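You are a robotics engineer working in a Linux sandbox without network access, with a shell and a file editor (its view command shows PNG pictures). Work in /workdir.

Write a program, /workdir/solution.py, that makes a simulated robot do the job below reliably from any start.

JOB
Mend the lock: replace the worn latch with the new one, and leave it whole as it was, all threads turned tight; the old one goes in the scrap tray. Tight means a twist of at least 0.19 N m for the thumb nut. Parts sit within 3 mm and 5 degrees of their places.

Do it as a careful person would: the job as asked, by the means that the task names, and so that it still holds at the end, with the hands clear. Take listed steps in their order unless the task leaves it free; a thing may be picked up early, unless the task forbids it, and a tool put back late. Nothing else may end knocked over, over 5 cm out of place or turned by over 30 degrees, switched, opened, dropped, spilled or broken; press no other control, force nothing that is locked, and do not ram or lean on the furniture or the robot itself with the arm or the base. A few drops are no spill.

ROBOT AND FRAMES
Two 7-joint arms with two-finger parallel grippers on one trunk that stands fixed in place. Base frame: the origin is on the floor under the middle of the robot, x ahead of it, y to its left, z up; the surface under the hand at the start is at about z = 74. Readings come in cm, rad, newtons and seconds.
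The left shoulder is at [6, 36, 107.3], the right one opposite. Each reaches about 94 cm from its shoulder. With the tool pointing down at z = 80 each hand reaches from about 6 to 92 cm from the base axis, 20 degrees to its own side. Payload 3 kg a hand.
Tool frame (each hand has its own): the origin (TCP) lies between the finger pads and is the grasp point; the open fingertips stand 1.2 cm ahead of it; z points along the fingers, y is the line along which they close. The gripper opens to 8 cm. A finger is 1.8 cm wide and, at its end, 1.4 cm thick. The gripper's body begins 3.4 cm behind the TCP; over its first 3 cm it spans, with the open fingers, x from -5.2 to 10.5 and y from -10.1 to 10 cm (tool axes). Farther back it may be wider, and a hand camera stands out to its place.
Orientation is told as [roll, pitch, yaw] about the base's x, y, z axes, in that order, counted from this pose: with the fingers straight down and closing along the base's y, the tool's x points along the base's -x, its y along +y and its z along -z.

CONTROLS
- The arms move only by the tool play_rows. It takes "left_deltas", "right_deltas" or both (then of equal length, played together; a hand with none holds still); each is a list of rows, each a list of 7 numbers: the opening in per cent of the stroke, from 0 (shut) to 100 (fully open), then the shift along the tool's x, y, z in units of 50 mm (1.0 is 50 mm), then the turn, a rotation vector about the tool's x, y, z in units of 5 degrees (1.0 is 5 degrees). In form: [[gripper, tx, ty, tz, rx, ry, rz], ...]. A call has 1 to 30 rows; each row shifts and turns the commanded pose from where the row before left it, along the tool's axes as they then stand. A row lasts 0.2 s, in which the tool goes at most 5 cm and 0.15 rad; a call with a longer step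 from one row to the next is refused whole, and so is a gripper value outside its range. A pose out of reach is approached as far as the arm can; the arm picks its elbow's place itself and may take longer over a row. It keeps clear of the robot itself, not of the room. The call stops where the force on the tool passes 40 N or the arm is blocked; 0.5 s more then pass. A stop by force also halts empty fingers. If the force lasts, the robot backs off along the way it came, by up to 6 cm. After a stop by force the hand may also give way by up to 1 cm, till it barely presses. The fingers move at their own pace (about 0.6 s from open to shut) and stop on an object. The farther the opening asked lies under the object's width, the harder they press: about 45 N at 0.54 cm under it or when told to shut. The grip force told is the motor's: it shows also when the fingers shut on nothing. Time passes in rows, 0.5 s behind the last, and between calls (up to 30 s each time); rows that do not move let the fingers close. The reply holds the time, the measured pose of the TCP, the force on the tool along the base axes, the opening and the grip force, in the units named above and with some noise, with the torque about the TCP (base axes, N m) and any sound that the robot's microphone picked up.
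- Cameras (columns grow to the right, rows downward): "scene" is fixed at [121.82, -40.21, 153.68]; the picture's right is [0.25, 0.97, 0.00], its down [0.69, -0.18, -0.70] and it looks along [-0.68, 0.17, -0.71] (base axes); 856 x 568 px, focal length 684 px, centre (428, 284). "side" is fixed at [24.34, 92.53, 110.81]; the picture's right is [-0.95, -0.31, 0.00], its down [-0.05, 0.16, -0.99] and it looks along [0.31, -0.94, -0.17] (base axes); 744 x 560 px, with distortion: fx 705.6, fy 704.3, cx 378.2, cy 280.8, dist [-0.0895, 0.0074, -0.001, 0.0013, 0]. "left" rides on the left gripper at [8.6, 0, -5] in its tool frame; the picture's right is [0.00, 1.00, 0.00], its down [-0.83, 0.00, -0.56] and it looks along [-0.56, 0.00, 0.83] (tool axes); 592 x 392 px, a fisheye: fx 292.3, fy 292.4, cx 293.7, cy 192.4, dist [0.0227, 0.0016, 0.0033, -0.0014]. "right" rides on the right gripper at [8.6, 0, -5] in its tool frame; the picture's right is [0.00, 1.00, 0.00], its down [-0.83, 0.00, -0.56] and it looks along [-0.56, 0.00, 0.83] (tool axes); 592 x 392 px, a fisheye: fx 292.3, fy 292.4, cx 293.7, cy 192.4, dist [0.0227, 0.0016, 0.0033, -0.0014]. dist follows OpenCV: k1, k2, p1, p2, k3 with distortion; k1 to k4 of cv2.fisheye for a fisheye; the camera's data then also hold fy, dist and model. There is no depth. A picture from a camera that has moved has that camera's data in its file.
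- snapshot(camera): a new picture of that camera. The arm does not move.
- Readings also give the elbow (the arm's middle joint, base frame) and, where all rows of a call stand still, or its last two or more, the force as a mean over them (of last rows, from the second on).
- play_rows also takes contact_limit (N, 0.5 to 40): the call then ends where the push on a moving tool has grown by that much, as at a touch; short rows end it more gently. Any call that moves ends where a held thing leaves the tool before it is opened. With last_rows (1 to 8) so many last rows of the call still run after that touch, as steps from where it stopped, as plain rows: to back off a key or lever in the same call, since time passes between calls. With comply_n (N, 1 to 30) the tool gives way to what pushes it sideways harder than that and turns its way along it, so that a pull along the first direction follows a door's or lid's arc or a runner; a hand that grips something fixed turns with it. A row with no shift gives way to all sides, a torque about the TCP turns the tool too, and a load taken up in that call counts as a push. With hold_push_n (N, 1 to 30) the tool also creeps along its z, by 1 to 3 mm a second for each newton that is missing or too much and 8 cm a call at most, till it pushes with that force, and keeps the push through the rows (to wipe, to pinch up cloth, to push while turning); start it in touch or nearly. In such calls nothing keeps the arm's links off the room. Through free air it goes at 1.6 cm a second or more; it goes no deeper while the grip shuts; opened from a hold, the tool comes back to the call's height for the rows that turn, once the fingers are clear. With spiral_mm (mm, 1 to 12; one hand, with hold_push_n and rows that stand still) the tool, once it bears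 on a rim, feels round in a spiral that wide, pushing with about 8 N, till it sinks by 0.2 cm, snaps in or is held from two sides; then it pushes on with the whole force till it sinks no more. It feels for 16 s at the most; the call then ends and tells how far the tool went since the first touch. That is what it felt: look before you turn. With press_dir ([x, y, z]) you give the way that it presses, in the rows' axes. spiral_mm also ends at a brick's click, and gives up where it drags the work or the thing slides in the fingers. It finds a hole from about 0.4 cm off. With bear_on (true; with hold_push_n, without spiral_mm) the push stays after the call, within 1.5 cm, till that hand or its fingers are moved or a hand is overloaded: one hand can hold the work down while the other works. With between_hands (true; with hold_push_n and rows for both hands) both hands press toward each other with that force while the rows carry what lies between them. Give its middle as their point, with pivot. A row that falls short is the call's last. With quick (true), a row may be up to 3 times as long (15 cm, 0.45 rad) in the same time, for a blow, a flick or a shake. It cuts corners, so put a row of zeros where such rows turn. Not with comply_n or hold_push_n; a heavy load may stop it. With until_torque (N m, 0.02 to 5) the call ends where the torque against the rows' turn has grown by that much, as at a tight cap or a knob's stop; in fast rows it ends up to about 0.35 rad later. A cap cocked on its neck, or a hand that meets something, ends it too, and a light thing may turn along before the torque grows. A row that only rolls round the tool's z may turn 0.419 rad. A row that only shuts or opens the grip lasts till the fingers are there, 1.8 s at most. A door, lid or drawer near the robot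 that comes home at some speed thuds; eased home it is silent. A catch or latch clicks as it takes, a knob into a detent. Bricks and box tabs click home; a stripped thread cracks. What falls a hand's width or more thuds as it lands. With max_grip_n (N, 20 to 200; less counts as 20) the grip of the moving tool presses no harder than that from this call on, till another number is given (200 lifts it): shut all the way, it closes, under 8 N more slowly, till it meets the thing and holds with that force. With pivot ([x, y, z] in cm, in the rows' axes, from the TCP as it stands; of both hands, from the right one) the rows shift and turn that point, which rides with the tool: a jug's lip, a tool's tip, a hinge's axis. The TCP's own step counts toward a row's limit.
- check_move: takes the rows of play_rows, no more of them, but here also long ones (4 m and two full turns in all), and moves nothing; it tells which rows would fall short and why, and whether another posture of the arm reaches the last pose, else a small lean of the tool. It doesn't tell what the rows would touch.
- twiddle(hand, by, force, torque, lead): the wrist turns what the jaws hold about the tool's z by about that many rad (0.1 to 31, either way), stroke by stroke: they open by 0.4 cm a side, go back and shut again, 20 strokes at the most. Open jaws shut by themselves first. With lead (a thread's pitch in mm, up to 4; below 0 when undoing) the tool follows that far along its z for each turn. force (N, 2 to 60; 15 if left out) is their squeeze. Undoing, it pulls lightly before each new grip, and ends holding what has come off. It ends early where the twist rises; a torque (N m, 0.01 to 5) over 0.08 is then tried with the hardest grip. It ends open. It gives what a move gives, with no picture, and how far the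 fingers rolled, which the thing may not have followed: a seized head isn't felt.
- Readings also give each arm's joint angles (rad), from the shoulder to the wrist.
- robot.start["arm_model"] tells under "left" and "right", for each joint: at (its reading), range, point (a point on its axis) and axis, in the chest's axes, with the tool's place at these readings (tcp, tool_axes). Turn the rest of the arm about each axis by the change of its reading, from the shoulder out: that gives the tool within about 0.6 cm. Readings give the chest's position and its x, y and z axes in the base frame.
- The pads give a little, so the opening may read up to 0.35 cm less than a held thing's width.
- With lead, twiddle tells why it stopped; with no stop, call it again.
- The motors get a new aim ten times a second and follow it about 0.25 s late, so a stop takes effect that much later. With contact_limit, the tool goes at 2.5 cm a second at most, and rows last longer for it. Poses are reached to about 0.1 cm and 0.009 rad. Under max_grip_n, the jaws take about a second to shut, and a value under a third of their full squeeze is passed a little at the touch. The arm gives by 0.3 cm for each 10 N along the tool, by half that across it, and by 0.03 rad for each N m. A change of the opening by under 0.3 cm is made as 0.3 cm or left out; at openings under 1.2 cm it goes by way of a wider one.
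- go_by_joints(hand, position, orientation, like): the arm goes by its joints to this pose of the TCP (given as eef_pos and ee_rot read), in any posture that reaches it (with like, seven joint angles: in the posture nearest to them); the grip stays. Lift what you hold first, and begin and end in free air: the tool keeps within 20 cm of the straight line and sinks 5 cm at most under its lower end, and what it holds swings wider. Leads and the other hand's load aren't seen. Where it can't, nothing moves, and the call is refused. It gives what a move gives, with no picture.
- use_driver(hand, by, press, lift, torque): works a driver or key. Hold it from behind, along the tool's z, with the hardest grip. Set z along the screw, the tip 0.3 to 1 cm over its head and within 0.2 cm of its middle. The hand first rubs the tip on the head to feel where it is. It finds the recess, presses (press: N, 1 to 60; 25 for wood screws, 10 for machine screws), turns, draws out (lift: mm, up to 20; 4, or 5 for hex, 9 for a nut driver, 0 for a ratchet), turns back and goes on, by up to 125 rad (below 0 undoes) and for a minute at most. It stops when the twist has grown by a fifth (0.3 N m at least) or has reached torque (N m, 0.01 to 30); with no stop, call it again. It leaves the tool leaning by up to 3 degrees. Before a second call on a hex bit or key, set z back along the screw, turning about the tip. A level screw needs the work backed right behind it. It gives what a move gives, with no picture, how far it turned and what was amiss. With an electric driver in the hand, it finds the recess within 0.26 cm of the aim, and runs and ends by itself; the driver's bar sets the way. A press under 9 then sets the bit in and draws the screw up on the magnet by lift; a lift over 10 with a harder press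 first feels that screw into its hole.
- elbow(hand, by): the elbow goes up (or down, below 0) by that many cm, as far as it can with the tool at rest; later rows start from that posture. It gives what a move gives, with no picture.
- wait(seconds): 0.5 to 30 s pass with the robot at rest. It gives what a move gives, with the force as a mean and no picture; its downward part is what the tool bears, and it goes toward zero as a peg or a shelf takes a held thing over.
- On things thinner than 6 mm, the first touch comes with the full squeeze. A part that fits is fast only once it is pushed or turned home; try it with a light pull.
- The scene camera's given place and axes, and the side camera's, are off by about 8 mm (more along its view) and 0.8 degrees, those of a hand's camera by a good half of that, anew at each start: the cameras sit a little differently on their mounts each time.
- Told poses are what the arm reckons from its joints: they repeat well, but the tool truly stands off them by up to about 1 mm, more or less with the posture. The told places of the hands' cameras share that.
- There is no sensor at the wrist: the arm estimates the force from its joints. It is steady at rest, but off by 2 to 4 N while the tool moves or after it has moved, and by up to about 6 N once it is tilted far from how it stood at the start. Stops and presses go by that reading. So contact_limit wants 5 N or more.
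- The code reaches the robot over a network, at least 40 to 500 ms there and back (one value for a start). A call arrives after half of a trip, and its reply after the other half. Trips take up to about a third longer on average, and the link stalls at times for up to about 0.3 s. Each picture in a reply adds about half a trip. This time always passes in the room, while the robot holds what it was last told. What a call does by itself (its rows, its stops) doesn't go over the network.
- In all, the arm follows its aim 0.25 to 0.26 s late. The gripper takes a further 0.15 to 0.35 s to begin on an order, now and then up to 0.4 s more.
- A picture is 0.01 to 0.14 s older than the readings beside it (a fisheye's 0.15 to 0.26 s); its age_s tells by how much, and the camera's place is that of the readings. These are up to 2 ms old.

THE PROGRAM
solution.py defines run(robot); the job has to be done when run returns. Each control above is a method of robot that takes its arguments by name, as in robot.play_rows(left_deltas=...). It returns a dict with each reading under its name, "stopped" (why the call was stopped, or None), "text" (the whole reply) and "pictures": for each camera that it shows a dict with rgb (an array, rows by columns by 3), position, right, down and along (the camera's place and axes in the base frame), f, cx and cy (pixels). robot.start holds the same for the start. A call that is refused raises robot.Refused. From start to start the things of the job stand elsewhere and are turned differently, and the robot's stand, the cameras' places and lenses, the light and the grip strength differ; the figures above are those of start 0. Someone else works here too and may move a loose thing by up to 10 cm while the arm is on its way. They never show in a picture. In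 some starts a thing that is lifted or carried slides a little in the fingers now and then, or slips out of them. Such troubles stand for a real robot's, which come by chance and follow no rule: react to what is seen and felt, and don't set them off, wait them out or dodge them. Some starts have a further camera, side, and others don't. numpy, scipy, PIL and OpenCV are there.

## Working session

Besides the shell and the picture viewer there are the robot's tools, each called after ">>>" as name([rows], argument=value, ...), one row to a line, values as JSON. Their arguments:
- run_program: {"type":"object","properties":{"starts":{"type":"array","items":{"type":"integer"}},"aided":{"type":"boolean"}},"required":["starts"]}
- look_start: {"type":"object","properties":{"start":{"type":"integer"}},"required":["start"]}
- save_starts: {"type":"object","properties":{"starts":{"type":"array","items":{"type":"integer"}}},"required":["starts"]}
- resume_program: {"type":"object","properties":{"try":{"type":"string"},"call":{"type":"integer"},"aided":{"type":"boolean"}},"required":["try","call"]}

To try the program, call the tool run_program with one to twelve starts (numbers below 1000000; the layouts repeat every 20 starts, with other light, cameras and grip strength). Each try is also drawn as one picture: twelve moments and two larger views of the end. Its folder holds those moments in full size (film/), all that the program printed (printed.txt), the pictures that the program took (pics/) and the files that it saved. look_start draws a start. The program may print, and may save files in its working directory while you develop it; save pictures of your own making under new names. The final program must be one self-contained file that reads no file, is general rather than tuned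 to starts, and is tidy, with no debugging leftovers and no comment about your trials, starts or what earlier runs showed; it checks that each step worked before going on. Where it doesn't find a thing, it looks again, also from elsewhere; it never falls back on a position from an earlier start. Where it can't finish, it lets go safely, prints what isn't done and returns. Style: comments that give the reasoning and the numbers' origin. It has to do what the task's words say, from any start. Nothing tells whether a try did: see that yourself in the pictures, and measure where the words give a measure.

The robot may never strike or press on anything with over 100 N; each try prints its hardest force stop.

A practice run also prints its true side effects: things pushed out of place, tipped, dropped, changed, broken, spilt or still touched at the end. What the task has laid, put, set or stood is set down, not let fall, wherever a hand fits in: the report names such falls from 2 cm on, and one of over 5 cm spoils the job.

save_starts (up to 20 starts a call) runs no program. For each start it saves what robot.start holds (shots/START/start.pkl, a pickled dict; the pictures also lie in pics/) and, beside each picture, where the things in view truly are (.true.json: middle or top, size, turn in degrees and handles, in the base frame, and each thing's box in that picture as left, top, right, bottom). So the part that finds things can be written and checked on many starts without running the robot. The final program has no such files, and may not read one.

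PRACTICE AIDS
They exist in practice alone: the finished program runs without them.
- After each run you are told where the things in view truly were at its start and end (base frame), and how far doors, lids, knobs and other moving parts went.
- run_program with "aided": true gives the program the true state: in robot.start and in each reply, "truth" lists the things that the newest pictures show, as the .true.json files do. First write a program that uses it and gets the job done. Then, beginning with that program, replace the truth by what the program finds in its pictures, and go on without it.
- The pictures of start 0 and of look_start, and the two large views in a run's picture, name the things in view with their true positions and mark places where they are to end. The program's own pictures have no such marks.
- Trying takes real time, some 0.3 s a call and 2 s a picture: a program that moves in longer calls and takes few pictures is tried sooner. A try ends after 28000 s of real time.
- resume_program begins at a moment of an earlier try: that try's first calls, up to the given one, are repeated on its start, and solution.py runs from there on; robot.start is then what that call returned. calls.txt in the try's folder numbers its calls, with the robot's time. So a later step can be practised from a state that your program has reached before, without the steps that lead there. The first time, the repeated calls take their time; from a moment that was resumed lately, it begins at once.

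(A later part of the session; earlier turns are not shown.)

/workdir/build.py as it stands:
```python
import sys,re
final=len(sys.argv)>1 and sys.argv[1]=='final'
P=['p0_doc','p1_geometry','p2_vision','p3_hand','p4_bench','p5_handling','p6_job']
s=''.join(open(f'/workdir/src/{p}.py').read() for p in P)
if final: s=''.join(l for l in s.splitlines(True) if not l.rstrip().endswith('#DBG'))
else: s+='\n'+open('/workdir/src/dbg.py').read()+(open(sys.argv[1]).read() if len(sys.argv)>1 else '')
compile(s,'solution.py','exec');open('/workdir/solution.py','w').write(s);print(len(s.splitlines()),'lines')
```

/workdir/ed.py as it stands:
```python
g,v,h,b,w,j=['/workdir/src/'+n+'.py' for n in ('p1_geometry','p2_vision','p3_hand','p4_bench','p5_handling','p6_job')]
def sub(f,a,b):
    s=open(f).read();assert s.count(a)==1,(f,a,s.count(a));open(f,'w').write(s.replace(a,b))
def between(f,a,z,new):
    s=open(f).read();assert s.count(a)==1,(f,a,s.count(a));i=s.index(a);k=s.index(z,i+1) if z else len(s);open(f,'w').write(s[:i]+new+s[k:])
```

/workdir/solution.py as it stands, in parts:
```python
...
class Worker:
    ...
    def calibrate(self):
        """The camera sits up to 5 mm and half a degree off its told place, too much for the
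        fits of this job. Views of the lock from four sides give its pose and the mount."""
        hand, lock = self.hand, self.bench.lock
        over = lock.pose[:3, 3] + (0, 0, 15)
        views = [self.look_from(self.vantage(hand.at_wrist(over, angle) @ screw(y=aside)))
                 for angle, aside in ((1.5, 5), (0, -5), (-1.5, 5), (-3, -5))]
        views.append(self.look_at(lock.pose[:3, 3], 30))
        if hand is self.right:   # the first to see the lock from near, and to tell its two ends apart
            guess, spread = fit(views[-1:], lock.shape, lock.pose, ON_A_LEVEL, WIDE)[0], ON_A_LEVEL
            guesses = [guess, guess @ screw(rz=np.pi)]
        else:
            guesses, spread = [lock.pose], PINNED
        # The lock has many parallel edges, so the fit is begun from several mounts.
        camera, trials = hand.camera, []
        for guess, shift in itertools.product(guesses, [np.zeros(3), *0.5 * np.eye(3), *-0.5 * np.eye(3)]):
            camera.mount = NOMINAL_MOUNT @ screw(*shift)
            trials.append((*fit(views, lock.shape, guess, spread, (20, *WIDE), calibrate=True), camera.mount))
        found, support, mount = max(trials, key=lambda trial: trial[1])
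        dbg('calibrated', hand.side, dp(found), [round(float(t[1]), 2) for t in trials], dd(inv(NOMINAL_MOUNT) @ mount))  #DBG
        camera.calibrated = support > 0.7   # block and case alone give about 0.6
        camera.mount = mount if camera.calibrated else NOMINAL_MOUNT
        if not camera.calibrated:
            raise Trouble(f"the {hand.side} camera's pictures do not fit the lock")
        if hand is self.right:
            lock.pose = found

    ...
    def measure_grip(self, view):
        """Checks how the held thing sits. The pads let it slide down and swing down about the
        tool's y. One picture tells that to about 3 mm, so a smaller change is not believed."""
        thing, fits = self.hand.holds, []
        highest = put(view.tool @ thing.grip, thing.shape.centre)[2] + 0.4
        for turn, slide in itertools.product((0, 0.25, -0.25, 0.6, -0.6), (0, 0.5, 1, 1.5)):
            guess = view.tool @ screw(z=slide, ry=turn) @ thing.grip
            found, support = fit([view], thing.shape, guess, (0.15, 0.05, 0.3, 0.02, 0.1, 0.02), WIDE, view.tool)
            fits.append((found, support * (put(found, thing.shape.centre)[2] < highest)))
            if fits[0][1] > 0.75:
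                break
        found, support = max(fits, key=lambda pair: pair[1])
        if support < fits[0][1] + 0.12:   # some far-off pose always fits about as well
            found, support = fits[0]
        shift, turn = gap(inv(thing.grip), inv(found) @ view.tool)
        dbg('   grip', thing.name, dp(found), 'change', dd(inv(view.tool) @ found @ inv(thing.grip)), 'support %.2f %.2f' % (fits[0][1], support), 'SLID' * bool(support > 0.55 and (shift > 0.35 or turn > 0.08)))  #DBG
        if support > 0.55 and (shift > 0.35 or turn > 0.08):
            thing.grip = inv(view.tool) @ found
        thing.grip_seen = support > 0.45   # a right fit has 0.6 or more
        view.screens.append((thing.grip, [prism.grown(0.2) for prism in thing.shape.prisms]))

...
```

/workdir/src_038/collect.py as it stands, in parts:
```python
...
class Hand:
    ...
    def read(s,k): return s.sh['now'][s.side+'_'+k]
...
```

```bash
cd /workdir; grep -c leant runs/040_start*/log.txt | tr '\n' ' '; grep -h -E "UNW" runs/040_start*/log.txt | cut -c1-150; grep -B8 -A12 "did not get" runs/040_start189/log.txt | sed 's/{[^}]*}//' | cut -c1-190
```

```text
runs/040_start187/log.txt:0 runs/040_start188/log.txt:0 runs/040_start189/log.txt:0 runs/040_start190/log.txt:0 runs/040_start191/log.txt:0 runs/040_start192/log.txt:0  867.3 UNWINDING right [68.0, -24.97, 107.93] [1.237, 0.663, -1.349, 1.691, 0.663, 1.339, -0.232]
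 867.3 UNWOUND 870.2 right [67.97, -24.93, 108.06] [0.216, 0.241, -0.044, 1.728, 0.009, 1.173, 0.173] None
 847.3    flat (52.10 -12.80 74.00 y-0.8 t0.0) 0.398
 847.3 stand up (53.24 -12.73 75.27 y94.9 t91.5) 0.902 (43.95 -4.00 74.43 y-161.9 t23.4) right [51.999, -12.725, 75.709] askew 0.0 3.137 [-0.003, -0.77] [0.0, -0.42]
 849.7   #458 r 1  [52.1, -13.23, 86.21] [0.0, 0.003, 1.162] F [-1.3, -0.1, -1.9] tz -0.03 w 8.0 0.1 el 135.19 j -0.623 -0.948  
 854.4   #459 r 20  [52.01, -12.72, 82.73] [-0.004, 0.773, 3.14] F [0.5, 1.3, 0.5] tz -0.12 w 8.0 0.0 el 124.5 j -1.011 -1.998  
 854.4   #460 LOOK 79
 854.4    recognise thumb nut (53.25 -12.72 75.27 y95.7 t91.5) 0.612
 855.7   #461 r 1  [52.01, -12.73, 82.73] [-0.004, 0.773, 3.14] F [0.5, 1.3, 0.5] tz -0.13 w 4.0 0.0 el 124.5 j -1.011 -1.998  
 856.7   #462 r 3  [51.12, -12.75, 80.13] [0.007, 0.766, -3.138] F [1.8, 1.3, 0.6] tz -0.06 w 4.0 0.0 el 122.89 j -0.915 -2.047  
 856.7 TROUBLE the right hand did not get where it was sent
 857.9   #463 r 1  [51.11, -12.74, 80.13] [0.007, 0.766, -3.138] F [1.8, 1.4, 0.6] tz -0.06 w 4.71 0.0 el 122.89 j -0.915 -2.047  
 857.9 ELBOW right [12.51, -8.02, 122.89] -> [13.41, -8.7, 123.7] [1.529, 0.866, -0.857, 2.601, 0.049, -0.564, -2.157] None
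 861.9   #464 r 12  [51.07, -12.82, 108.08] [0.007, 0.765, -3.138] F [0.3, 0.6, -2.9] tz -0.12 w 4.71 0.0 el 136.7 j -2.155 -2.616  
 867.3   #465 r 24  [68.0, -24.97, 107.93] [-0.002, -0.002, 0.0] F [0.8, -1.5, -0.5] tz -0.06 w 4.71 0.2 el 131.11 j -1.349 -0.232  
 867.3 UNWINDING right [68.0, -24.97, 107.93] [1.237, 0.663, -1.349, 1.691, 0.663, 1.339, -0.232]
 867.3 UNWOUND 870.2 right [67.97, -24.93, 108.06] [0.216, 0.241, -0.044, 1.728, 0.009, 1.173, 0.173] None
 871.0   #466 r 1  [68.0, -24.98, 108.02] [-0.002, 0.0, -0.002] F [-0.4, 0.6, 1.2] tz 0.03 w 4.71 0.2 el 136.0 j -0.044 0.171  
 872.2   #467 r 1  [68.0, -24.98, 108.02] [-0.002, 0.0, -0.002] F [-0.4, 0.6, 1.2] tz 0.03 w 8.0 0.1 el 136.0 j -0.044 0.171  
 875.9   #468 r 15  [51.78, -12.71, 86.25] [0.001, 0.005, -0.133] F [0.5, -1.3, -1.3] tz -0.01 w 8.0 0.0 el 135.79 j 0.063 0.616  
 875.9   #469 LOOK 80
 879.4   #470 r 14  [52.23, -13.14, 86.24] [-0.005, 0.0, 1.166] F [-0.6, -0.5, 0.5] tz 0.05 w 8.0 0.1 el 135.72 j 0.246 -0.611  
 879.4   #471 LOOK 81
```

```bash
cd /workdir && python3 build.py final && cp solution.py final_b.py && awk 'length>120{print FILENAME": "FNR": "length}' solution.py; grep -n -i -E "dbg|start [0-9]|trial|tried|earlier run|practice|TODO" solution.py; python3 - <<'EOF'
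import ast,re,collections
s=open('solution.py').read();t=ast.parse(s)
names=collections.Counter()
for n in ast.walk(t):
    if isinstance(n,ast.Name) and isinstance(n.ctx,ast.Load): names[n.id]+=1
    if isinstance(n,ast.Attribute) and isinstance(n.ctx,ast.Load): names[n.attr]+=1
for n in ast.walk(t):
    if isinstance(n,(ast.FunctionDef,ast.ClassDef)) and not names[n.name] and not n.name.startswith('__'): print('unused def',n.name)
    if isinstance(n,ast.Name) and isinstance(n.ctx,ast.Store) and not names[n.id]: print('unused',n.id,n.lineno)
    if isinstance(n,ast.Attribute) and isinstance(n.ctx,ast.Store) and not names[n.attr]: print('unused attr',n.attr,n.lineno)
    if isinstance(n,ast.alias) and not names[(n.asname or n.name).split('.')[0]]: print('unused import',n.name)
for f in ast.walk(t):
    if isinstance(f,ast.FunctionDef):
        loads={n.id for n in ast.walk(f) if isinstance(n,ast.Name) and isinstance(n.ctx,ast.Load)}
        for n in ast.walk(f):
            if isinstance(n,ast.Name) and isinstance(n.ctx,ast.Store) and n.id not in loads and n.id!='_': print('local unused',f.name,n.id)
            if isinstance(n,ast.arg) and n.arg not in loads and n.arg!='self': print('arg unused',f.name,n.arg)
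EOF
wc solution.py
```

```text
1775 lines
314:UNSEEN = 0.6   # a colour out of sight: a half hidden thing is still tried, a blank is not
524:    """An attempt went wrong; the step may be tried again."""
1104:        camera, trials = hand.camera, []
1107:            trials.append((*fit(views, lock.shape, guess, spread, (20, *WIDE), calibrate=True), camera.mount))
1108:        found, support, mount = max(trials, key=lambda trial: trial[1])
1278:        on its top. A way that has been tried counts less, since the thing may be wedged."""
1288:            tried = sum(way @ earlier > 0.6 for earlier in self.drags)
1289:            return (CLASH * (blocked / 2 + tried) + self.effort(hand, pose(4 * way) @ start, 0, relief)
unused _ 687
unused _ 700
unused _ 1124
unused _ 1360
unused _ 1561
unused _ 1656
unused _ 1742
unused _ 606
unused _ 435
unused _ 440
unused _ 440
unused _ 871
unused _ 963
unused _ 1138
unused _ 431
unused _ 431
 1775 11060 87762 solution.py
```

```bash
cd /workdir && python3 - <<'EOF'
from ed import *
s=open(w).read()
s=s.replace("camera, trials = hand.camera, []","camera, fits = hand.camera, []").replace("trials.append(","fits.append(").replace("max(trials, key=lambda trial: trial[1])","max(fits, key=lambda result: result[1])").replace("for t in trials]","for t in fits]")
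open(w,'w').write(s)
EOF
python3 build.py final && cp solution.py final_b.py && grep -n trial solution.py; python3 -c "import solution"; rm -rf src_041; cp -r src src_041
```

```text
1775 lines
```

>>> run_program(starts=[200,201,202,203,204,205,206,207,208,209,210,211])

```text
start 200: the program ran to its end; ended at 1073 s after 525 calls; force stops 0; side effects: none; picture: runs/041_start200/film.png
truly, at the start (base frame, cm): new latch middle [52.2, -5.3, 74.8], turned 44.0 degrees; lock cover middle [64.0, -21.0, 79.0], turned -90.0 degrees; thumb nut middle [63.6, -17.6, 79.2], turned -90.0 degrees; thumb nut middle [60.2, -27.0, 79.2], turned -90.0 degrees; worn latch middle [66.2, -17.8, 77.0], turned -90.0 degrees; lock scrap top [86.0, -8.7, 74.4], turned -100.0 degrees; cover rest middle [67.0, -45.5, 74.6], turned -90.0 degrees; leaflet middle [88.0, -41.2, 87.3], turned -95.0 degrees
truly, at the end (base frame, cm): new latch middle [66.2, -17.7, 77.0], turned -90.0 degrees; lock cover middle [64.0, -21.0, 79.0], turned -90.0 degrees; thumb nut middle [63.6, -17.6, 79.2], turned 45.0 degrees; thumb nut middle [60.2, -27.0, 79.2], turned 37.0 degrees; worn latch middle [86.3, -7.4, 75.2], turned -124.0 degrees; lock scrap top [86.0, -8.7, 74.4], turned -100.0 degrees; cover rest middle [67.0, -45.5, 74.6], turned -90.0 degrees
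truly, parts that move: red mailer tuck flap turns from 90 (shut) to 0 (open) degrees: -0 at the start, -0 to -0 on the way, -0 at the end
The lock is mended.

start 201: the program ran to its end; ended at 1060 s after 557 calls; force stops 0; side effects: none; picture: runs/041_start201/film.png
truly, at the start (base frame, cm): new latch middle [45.8, 6.9, 74.8], turned 163.0 degrees; lock cover middle [59.0, -11.0, 79.0], turned -90.0 degrees; thumb nut middle [58.6, -7.6, 79.2], turned -90.0 degrees; thumb nut middle [55.2, -17.0, 79.2], turned -90.0 degrees; worn latch middle [61.2, -7.8, 77.0], turned -90.0 degrees; lock scrap top [70.8, 11.3, 74.4], turned -102.0 degrees; scrap tray middle [70.8, 11.3, 75.5], turned -102.0 degrees; cover rest middle [62.0, -35.5, 74.6], turned -90.0 degrees; leaflet middle [90.9, -25.2, 87.3], turned -106.0 degrees
truly, at the end (base frame, cm): new latch middle [61.2, -7.8, 77.0], turned -90.0 degrees; lock cover middle [59.1, -11.1, 79.0], turned -90.0 degrees; thumb nut middle [58.6, -7.6, 79.2], turned 40.0 degrees; thumb nut middle [55.2, -17.0, 79.2], turned 33.0 degrees; worn latch middle [70.8, 11.2, 75.2], turned -116.0 degrees; lock scrap top [70.8, 11.3, 74.4], turned -102.0 degrees; oat flaker middle [56.0, -87.3, 101.8], turned 0.0 degrees; cover rest middle [62.0, -35.5, 74.6], turned -90.0 degrees
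The lock is mended.

start 202: the program ran to its end; ended at 1018 s after 583 calls; force stops 0; side effects: none; picture: runs/041_start202/film.png
truly, at the start (base frame, cm): new latch middle [45.7, 7.1, 74.8], turned -6.0 degrees; lock cover middle [59.0, -11.0, 79.0], turned -90.0 degrees; thumb nut middle [58.6, -7.6, 79.2], turned -90.0 degrees; thumb nut middle [55.2, -17.0, 79.2], turned -90.0 degrees; worn latch middle [61.2, -7.8, 77.0], turned -90.0 degrees; lock scrap top [72.6, 15.9, 74.4], turned -78.0 degrees; cover rest middle [62.0, -35.5, 74.6], turned -90.0 degrees; scrap tray middle [72.6, 15.9, 75.5], turned -78.0 degrees; leaflet middle [89.6, -19.8, 87.3], turned -107.0 degrees
truly, at the end (base frame, cm): new latch middle [61.2, -7.8, 77.0], turned -90.0 degrees; lock cover middle [59.1, -11.1, 79.0], turned -90.0 degrees; thumb nut middle [58.6, -7.6, 79.2], turned 32.0 degrees; thumb nut middle [55.2, -17.0, 79.2], turned 143.0 degrees; worn latch middle [72.8, 15.8, 75.2], turned -92.0 degrees; lock scrap top [72.6, 15.9, 74.4], turned -78.0 degrees; oat flaker middle [56.0, -87.3, 101.8], turned 0.0 degrees; cover rest middle [62.0, -35.5, 74.6], turned -90.0 degrees
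Trouble: the thumb nut slipped out of the fingers.
Trouble: the thumb nut slipped out of the fingers.
The lock is mended.

start 203: the program ran to its end; ended at 1038 s after 575 calls; force stops 0; side effects: none; picture: runs/041_start203/film.png
truly, at the start (base frame, cm): new latch middle [56.9, 18.5, 74.8], turned 91.0 degrees; lock cover middle [64.0, -6.0, 79.0], turned -90.0 degrees; thumb nut middle [63.6, -2.6, 79.2], turned -90.0 degrees; thumb nut middle [60.2, -12.0, 79.2], turned -90.0 degrees; worn latch middle [66.2, -2.8, 77.0], turned -90.0 degrees; lock scrap top [86.4, 13.3, 74.4], turned -88.0 degrees; cover rest middle [67.0, -30.5, 74.6], turned -90.0 degrees; scrap tray middle [86.4, 13.3, 75.5], turned -88.0 degrees; leaflet middle [93.5, -25.7, 87.3], turned -84.0 degrees
truly, at the end (base frame, cm): new latch middle [66.2, -2.8, 77.0], turned -90.0 degrees; lock cover middle [64.1, -6.0, 79.0], turned -90.0 degrees; thumb nut middle [63.6, -2.6, 79.2], turned 88.0 degrees; thumb nut middle [60.2, -12.0, 79.2], turned 35.0 degrees; worn latch middle [86.0, 14.3, 75.2], turned 90.0 degrees; lock scrap top [86.3, 13.3, 74.4], turned -88.0 degrees; oat flaker middle [61.0, -82.3, 101.8], turned 0.0 degrees
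truly, parts that move: red mailer tuck flap turns from 90 (shut) to 0 (open) degrees: -0 at the start, -0 to -0 on the way, -0 at the end
Trouble: the thumb nut is no longer where it was.
The lock is mended.

start 204: the program ran to its end; ended at 1157 s after 609 calls; force stops 0; side effects: none; picture: runs/041_start204/film.png
truly, at the start (base frame, cm): new latch middle [42.8, 9.9, 74.8], turned 157.0 degrees; lock cover middle [59.0, -11.0, 79.0], turned -90.0 degrees; thumb nut middle [58.6, -7.6, 79.2], turned -90.0 degrees; thumb nut middle [55.2, -17.0, 79.2], turned -90.0 degrees; worn latch middle [61.2, -7.8, 77.0], turned -90.0 degrees; lock scrap top [70.0, 12.3, 74.4], turned -65.0 degrees; scrap tray middle [70.0, 12.3, 75.5], turned -65.0 degrees; cover rest middle [62.0, -35.5, 74.6], turned -90.0 degrees; leaflet middle [90.3, -24.2, 87.3], turned -77.0 degrees
truly, at the end (base frame, cm): new latch middle [61.2, -7.8, 77.0], turned -90.0 degrees; lock cover middle [59.1, -11.1, 79.0], turned -90.0 degrees; thumb nut middle [58.6, -7.6, 79.2], turned 58.0 degrees; thumb nut middle [55.2, -17.0, 79.2], turned 35.0 degrees; worn latch middle [70.0, 12.5, 75.2], turned -80.0 degrees; lock scrap top [70.1, 12.4, 74.4], turned -65.0 degrees; oat flaker middle [56.0, -87.2, 101.8], turned 0.0 degrees; cover rest middle [62.0, -35.5, 74.6], turned -90.0 degrees
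Trouble: the worn latch slipped out of the fingers.
Trouble: the worn latch slipped out of the fingers.
The lock is mended.

start 205: the program ran to its end; ended at 992 s after 538 calls; force stops 0; side effects: none; picture: runs/041_start205/film.png
truly, at the start (base frame, cm): new latch middle [45.6, -11.2, 74.8], turned -109.0 degrees; lock cover middle [64.0, -16.0, 79.0], turned -90.0 degrees; thumb nut middle [63.6, -12.6, 79.2], turned -90.0 degrees; thumb nut middle [60.2, -22.0, 79.2], turned -90.0 degrees; worn latch middle [66.2, -12.8, 77.0], turned -90.0 degrees; lock scrap top [73.0, 3.9, 74.4], turned -8.0 degrees; scrap tray middle [73.0, 3.9, 75.5], turned -8.0 degrees; cover rest middle [67.0, -40.5, 74.6], turned -90.0 degrees
truly, at the end (base frame, cm): new latch middle [66.2, -12.9, 77.0], turned -90.0 degrees; lock cover middle [64.0, -16.0, 79.0], turned -90.0 degrees; thumb nut middle [63.6, -12.6, 79.2], turned 36.0 degrees; thumb nut middle [60.2, -22.0, 79.2], turned -38.0 degrees; worn latch middle [72.0, 3.3, 75.2], turned 172.0 degrees; lock scrap top [73.0, 3.9, 74.4], turned -8.0 degrees; cover rest middle [67.0, -40.5, 74.6], turned -90.0 degrees; oat flaker middle [61.0, -92.3, 101.8], turned 0.0 degrees
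The lock is mended.

start 206: the program ran to its end; ended at 1238 s after 602 calls; force stops 0; side effects: none; picture: runs/041_start206/film.png
truly, at the start (base frame, cm): new latch middle [47.8, -4.6, 74.8], turned -69.0 degrees; lock cover middle [64.0, -11.0, 79.0], turned -90.0 degrees; thumb nut middle [63.6, -7.6, 79.2], turned -90.0 degrees; thumb nut middle [60.2, -17.0, 79.2], turned -90.0 degrees; worn latch middle [66.2, -7.8, 77.0], turned -90.0 degrees; lock scrap top [65.2, 17.0, 74.4], turned 0.0 degrees; scrap tray middle [65.2, 17.0, 75.5], turned 0.0 degrees; cover rest middle [67.0, -35.5, 74.6], turned -90.0 degrees; leaflet middle [95.9, -19.9, 87.3], turned -91.0 degrees
truly, at the end (base frame, cm): new latch middle [66.2, -7.8, 77.0], turned -90.0 degrees; lock cover middle [64.1, -11.0, 79.0], turned -90.0 degrees; thumb nut middle [63.6, -7.6, 79.2], turned 69.0 degrees; thumb nut middle [60.2, -17.0, 79.2], turned 42.0 degrees; worn latch middle [65.5, 16.9, 75.2], turned 1.0 degrees; lock scrap top [65.2, 17.0, 74.4], turned 0.0 degrees; oat flaker middle [61.0, -87.3, 101.8], turned 0.0 degrees; cover rest middle [67.0, -35.5, 74.6], turned -90.0 degrees
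Trouble: the thumb nut slipped out of the fingers.
Trouble: the worn latch slipped out of the fingers.
Trouble: the worn latch slipped out of the fingers.
The lock is mended.

start 207: the program ran to its end; ended at 1031 s after 516 calls; force stops 0; side effects: none; picture: runs/041_start207/film.png
truly, at the start (base frame, cm): new latch middle [47.1, -1.2, 74.8], turned -21.0 degrees; lock cover middle [64.0, -16.0, 79.0], turned -90.0 degrees; thumb nut middle [63.6, -12.6, 79.2], turned -90.0 degrees; thumb nut middle [60.2, -22.0, 79.2], turned -90.0 degrees; worn latch middle [66.2, -12.8, 77.0], turned -90.0 degrees; lock scrap top [67.1, 9.5, 74.4], turned -107.0 degrees; cover rest middle [67.0, -40.5, 74.6], turned -90.0 degrees; scrap tray middle [67.1, 9.5, 75.5], turned -107.0 degrees
truly, at the end (base frame, cm): new latch middle [66.2, -12.8, 77.0], turned -90.0 degrees; lock cover middle [64.0, -16.0, 79.0], turned -90.0 degrees; thumb nut middle [63.6, -12.6, 79.2], turned 35.0 degrees; thumb nut middle [60.2, -22.0, 79.2], turned 40.0 degrees; worn latch middle [66.9, 9.5, 75.2], turned -107.0 degrees; lock scrap top [67.1, 9.5, 74.4], turned -107.0 degrees; cover rest middle [67.0, -40.5, 74.6], turned -90.0 degrees
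The lock is mended.

start 208: the program ran to its end; ended at 1149 s after 563 calls; force stops 0; side effects: none; picture: runs/041_start208/film.png
truly, at the start (base frame, cm): new latch middle [48.1, 10.8, 74.8], turned 102.0 degrees; lock cover middle [59.0, -11.0, 79.0], turned -90.0 degrees; thumb nut middle [58.6, -7.6, 79.2], turned -90.0 degrees; thumb nut middle [55.2, -17.0, 79.2], turned -90.0 degrees; worn latch middle [61.2, -7.8, 77.0], turned -90.0 degrees; lock scrap top [61.0, 16.3, 74.4], turned -81.0 degrees; cover rest middle [62.0, -35.5, 74.6], turned -90.0 degrees; scrap tray middle [61.0, 16.3, 75.5], turned -81.0 degrees; leaflet middle [91.0, -25.7, 87.3], turned -87.0 degrees
truly, at the end (base frame, cm): new latch middle [61.2, -7.7, 77.0], turned -90.0 degrees; lock cover middle [59.1, -11.0, 79.0], turned -90.0 degrees; thumb nut middle [58.6, -7.6, 79.2], turned 41.0 degrees; thumb nut middle [55.2, -17.0, 79.2], turned 33.0 degrees; worn latch middle [60.3, 17.0, 75.2], turned -81.0 degrees; lock scrap top [61.0, 16.3, 74.4], turned -81.0 degrees; oat flaker middle [56.0, -87.3, 101.8], turned 0.0 degrees; cover rest middle [62.0, -35.5, 74.6], turned -90.0 degrees
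The lock is mended.

start 209: the program ran to its end; ended at 893 s after 547 calls; force stops 0; side effects: none; picture: runs/041_start209/film.png
truly, at the start (base frame, cm): new latch middle [52.4, -0.3, 74.8], turned 76.0 degrees; lock cover middle [64.0, -16.0, 79.0], turned -90.0 degrees; thumb nut middle [63.6, -12.6, 79.2], turned -90.0 degrees; thumb nut middle [60.2, -22.0, 79.2], turned -90.0 degrees; worn latch middle [66.2, -12.8, 77.0], turned -90.0 degrees; lock scrap top [67.5, 10.8, 74.4], turned 98.0 degrees; scrap tray middle [67.5, 10.8, 75.5], turned 98.0 degrees; cover rest middle [67.0, -40.5, 74.6], turned -90.0 degrees
truly, at the end (base frame, cm): new latch middle [66.2, -12.7, 77.0], turned -89.0 degrees; lock cover middle [64.0, -16.1, 79.0], turned -90.0 degrees; thumb nut middle [63.6, -12.6, 79.2], turned 38.0 degrees; thumb nut middle [60.2, -22.0, 79.2], turned 41.0 degrees; worn latch middle [66.9, 9.8, 75.2], turned -82.0 degrees; lock scrap top [67.5, 10.8, 74.4], turned 98.0 degrees; cover rest middle [67.0, -40.5, 74.6], turned -90.0 degrees; oat flaker middle [61.0, -92.2, 101.8], turned 0.0 degrees
The lock is mended.

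start 210: the program ran to its end; ended at 981 s after 538 calls; force stops 0; side effects: none; picture: runs/041_start210/film.png
truly, at the start (base frame, cm): new latch middle [52.1, 22.7, 74.8], turned 23.0 degrees; lock cover middle [59.0, -6.0, 79.0], turned -90.0 degrees; thumb nut middle [58.6, -2.6, 79.2], turned -90.0 degrees; thumb nut middle [55.2, -12.0, 79.2], turned -90.0 degrees; worn latch middle [61.2, -2.8, 77.0], turned -90.0 degrees; lock scrap top [72.7, 19.4, 74.4], turned -113.0 degrees; cover rest middle [62.0, -30.5, 74.6], turned -90.0 degrees; scrap tray middle [72.7, 19.4, 75.5], turned -113.0 degrees; leaflet middle [87.2, -13.7, 87.3], turned -97.0 degrees
truly, at the end (base frame, cm): new latch middle [61.2, -2.8, 77.0], turned -90.0 degrees; lock cover middle [59.0, -6.0, 79.0], turned -90.0 degrees; thumb nut middle [58.6, -2.6, 79.2], turned 44.0 degrees; thumb nut middle [55.2, -12.0, 79.2], turned 37.0 degrees; worn latch middle [72.8, 19.2, 75.2], turned -99.0 degrees; lock scrap top [72.7, 19.4, 74.4], turned -113.0 degrees; oat flaker middle [56.0, -82.2, 101.8], turned 0.0 degrees; cover rest middle [62.0, -30.5, 74.6], turned -90.0 degrees; oat flaker crank middle [66.2, -85.0, 99.1], turned to 0.0 degrees (shut 0.0, open 360.0)
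truly, parts that move: oat flaker crank turns from 0 (shut) to 360 (open) degrees: 0 at the start, 0 to 0 on the way, 0 at the end
The lock is mended.

start 211: the program ran to its end; ended at 935 s after 536 calls; force stops 0; side effects: none; picture: runs/041_start211/film.png
truly, at the start (base frame, cm): new latch middle [54.7, 17.0, 74.8], turned 31.0 degrees; lock cover middle [64.0, -6.0, 79.0], turned -90.0 degrees; thumb nut middle [63.6, -2.6, 79.2], turned -90.0 degrees; thumb nut middle [60.2, -12.0, 79.2], turned -90.0 degrees; worn latch middle [66.2, -2.8, 77.0], turned -90.0 degrees; lock scrap top [77.8, 15.3, 74.4], turned -101.0 degrees; scrap tray middle [77.8, 15.3, 75.5], turned -101.0 degrees; cover rest middle [67.0, -30.5, 74.6], turned -90.0 degrees
truly, at the end (base frame, cm): new latch middle [66.2, -2.8, 77.0], turned -90.0 degrees; lock cover middle [64.0, -6.0, 79.0], turned -90.0 degrees; thumb nut middle [63.6, -2.6, 79.2], turned 41.0 degrees; thumb nut middle [60.2, -12.0, 79.2], turned 38.0 degrees; worn latch middle [77.9, 15.1, 75.2], turned -101.0 degrees; lock scrap top [77.8, 15.3, 74.4], turned -101.0 degrees; oat flaker middle [61.0, -82.3, 101.8], turned 0.0 degrees
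The lock is mended.
```

```bash
cd /workdir; for f in runs/03[89]_start*/log.txt runs/040_start*/log.txt; do echo -n "${f:5:12} "; grep -E "tighten .* [123]$|nut height" $f | awk '/tighten/{printf "%s(%s) ",$3,$4} /height/{printf "h=%s | ",$4}'; echo; done
```

```text
038_start150 6.571(0.588) 6.584(0.077) 6.6(0.103) h=0.008 | 6.061(0.382) 6.115(0.339) 6.171(0.349) h=0.028 | 
038_start152 1.966(2.24) 6.067(0.417) 6.072(0.027) 6.234(0.02) 6.238(0.029) 6.405(0.049) 6.413(0.054) 6.42(0.041) h=-0.023 | 6.097(0.616) 6.107(0.063) 6.116(0.057) h=-0.019 | 
038_start153 6.13(0.821) 6.18(0.313) 6.227(0.297) h=-0.065 | 6.107(0.671) 6.13(0.142) 6.146(0.103) h=-0.07 | 
038_start181 6.097(0.609) 6.122(0.162) 6.154(0.196) h=-0.032 | 6.04(0.25) 6.09(0.316) 6.096(0.038) h=-0.03 | 
038_start182 6.013(0.084) 6.057(0.272) 6.092(0.221) h=-0.014 | 6.021(0.121) 6.071(0.317) 6.123(0.327) h=-0.023 | 
038_start183 6.052(0.322) 6.083(0.199) 6.12(0.229) h=-0.052 | 6.062(0.382) 6.113(0.322) 6.164(0.321) h=-0.013 | 
039_start184 6.058(0.362) 6.065(0.038) 6.147(0.518) h=-0.002 | 6.102(0.632) 6.13(0.177) 6.161(0.199) h=0.008 | 
039_start185 6.079(0.493) 6.079(0.006) 6.085(0.033) h=-0.199 | 6.068(0.423) 6.119(0.325) 6.174(0.345) h=-0.15 | 
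039_start186 6.07(0.443) 6.093(0.147) 6.098(0.027) h=0.008 | 6.079(0.497) 6.087(0.052) 6.092(0.03) h=-0.01 | 
039_start194 6.054(0.932) 6.124(0.438) 6.127(0.021) h=-0.004 | 6.083(0.515) 6.086(0.022) 6.092(0.038) h=-0.026 | 
039_start199 6.113(0.707) 6.156(0.273) 6.192(0.224) h=0.027 | 6.093(0.585) 6.098(0.032) 6.102(0.026) h=-0.002 | 
039_start41/ 6.138(0.871) 6.359(0.394) 6.361(0.016) 6.429(0.426) h=-0.001 | 6.081(0.508) 6.262(0.137) 6.288(0.164) 6.311(0.144) h=-0.001 | 
040_start187 6.081(0.5) 6.405(0.035) 6.409(0.029) 6.414(0.029) h=-0.081 | 6.069(0.421) 6.087(0.116) 6.093(0.039) h=-0.12 | 
040_start188 6.784(0.911) 6.895(0.696) 6.919(0.154) h=-0.021 | 6.032(0.205) 6.075(0.266) 6.113(0.242) h=-0.054 | 
040_start189 6.095(0.604) 6.123(0.171) 6.145(0.14) h=0.004 | 6.078(0.483) 6.079(0.006) 6.084(0.032) h=0.052 | 
040_start190 1.748(0.879) 6.036(0.22) 6.079(0.269) 6.12(0.259) h=-0.026 | 6.051(0.315) 6.125(0.469) 6.228(0.645) h=-0.03 | 
040_start191 6.124(0.768) 6.173(0.304) 6.217(0.28) h=-0.005 | 1.048(1.535) 2.578(3.553) 6.096(0.599) 6.115(0.12) 6.313(0.244) 6.352(0.243) 6.355(0.019) h=-0.007 | 
040_start192 6.087(0.541) 6.092(0.033) 6.099(0.047) h=-0.186 | 6.044(0.273) 6.101(0.358) 6.166(0.411) h=-0.177 | 
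```

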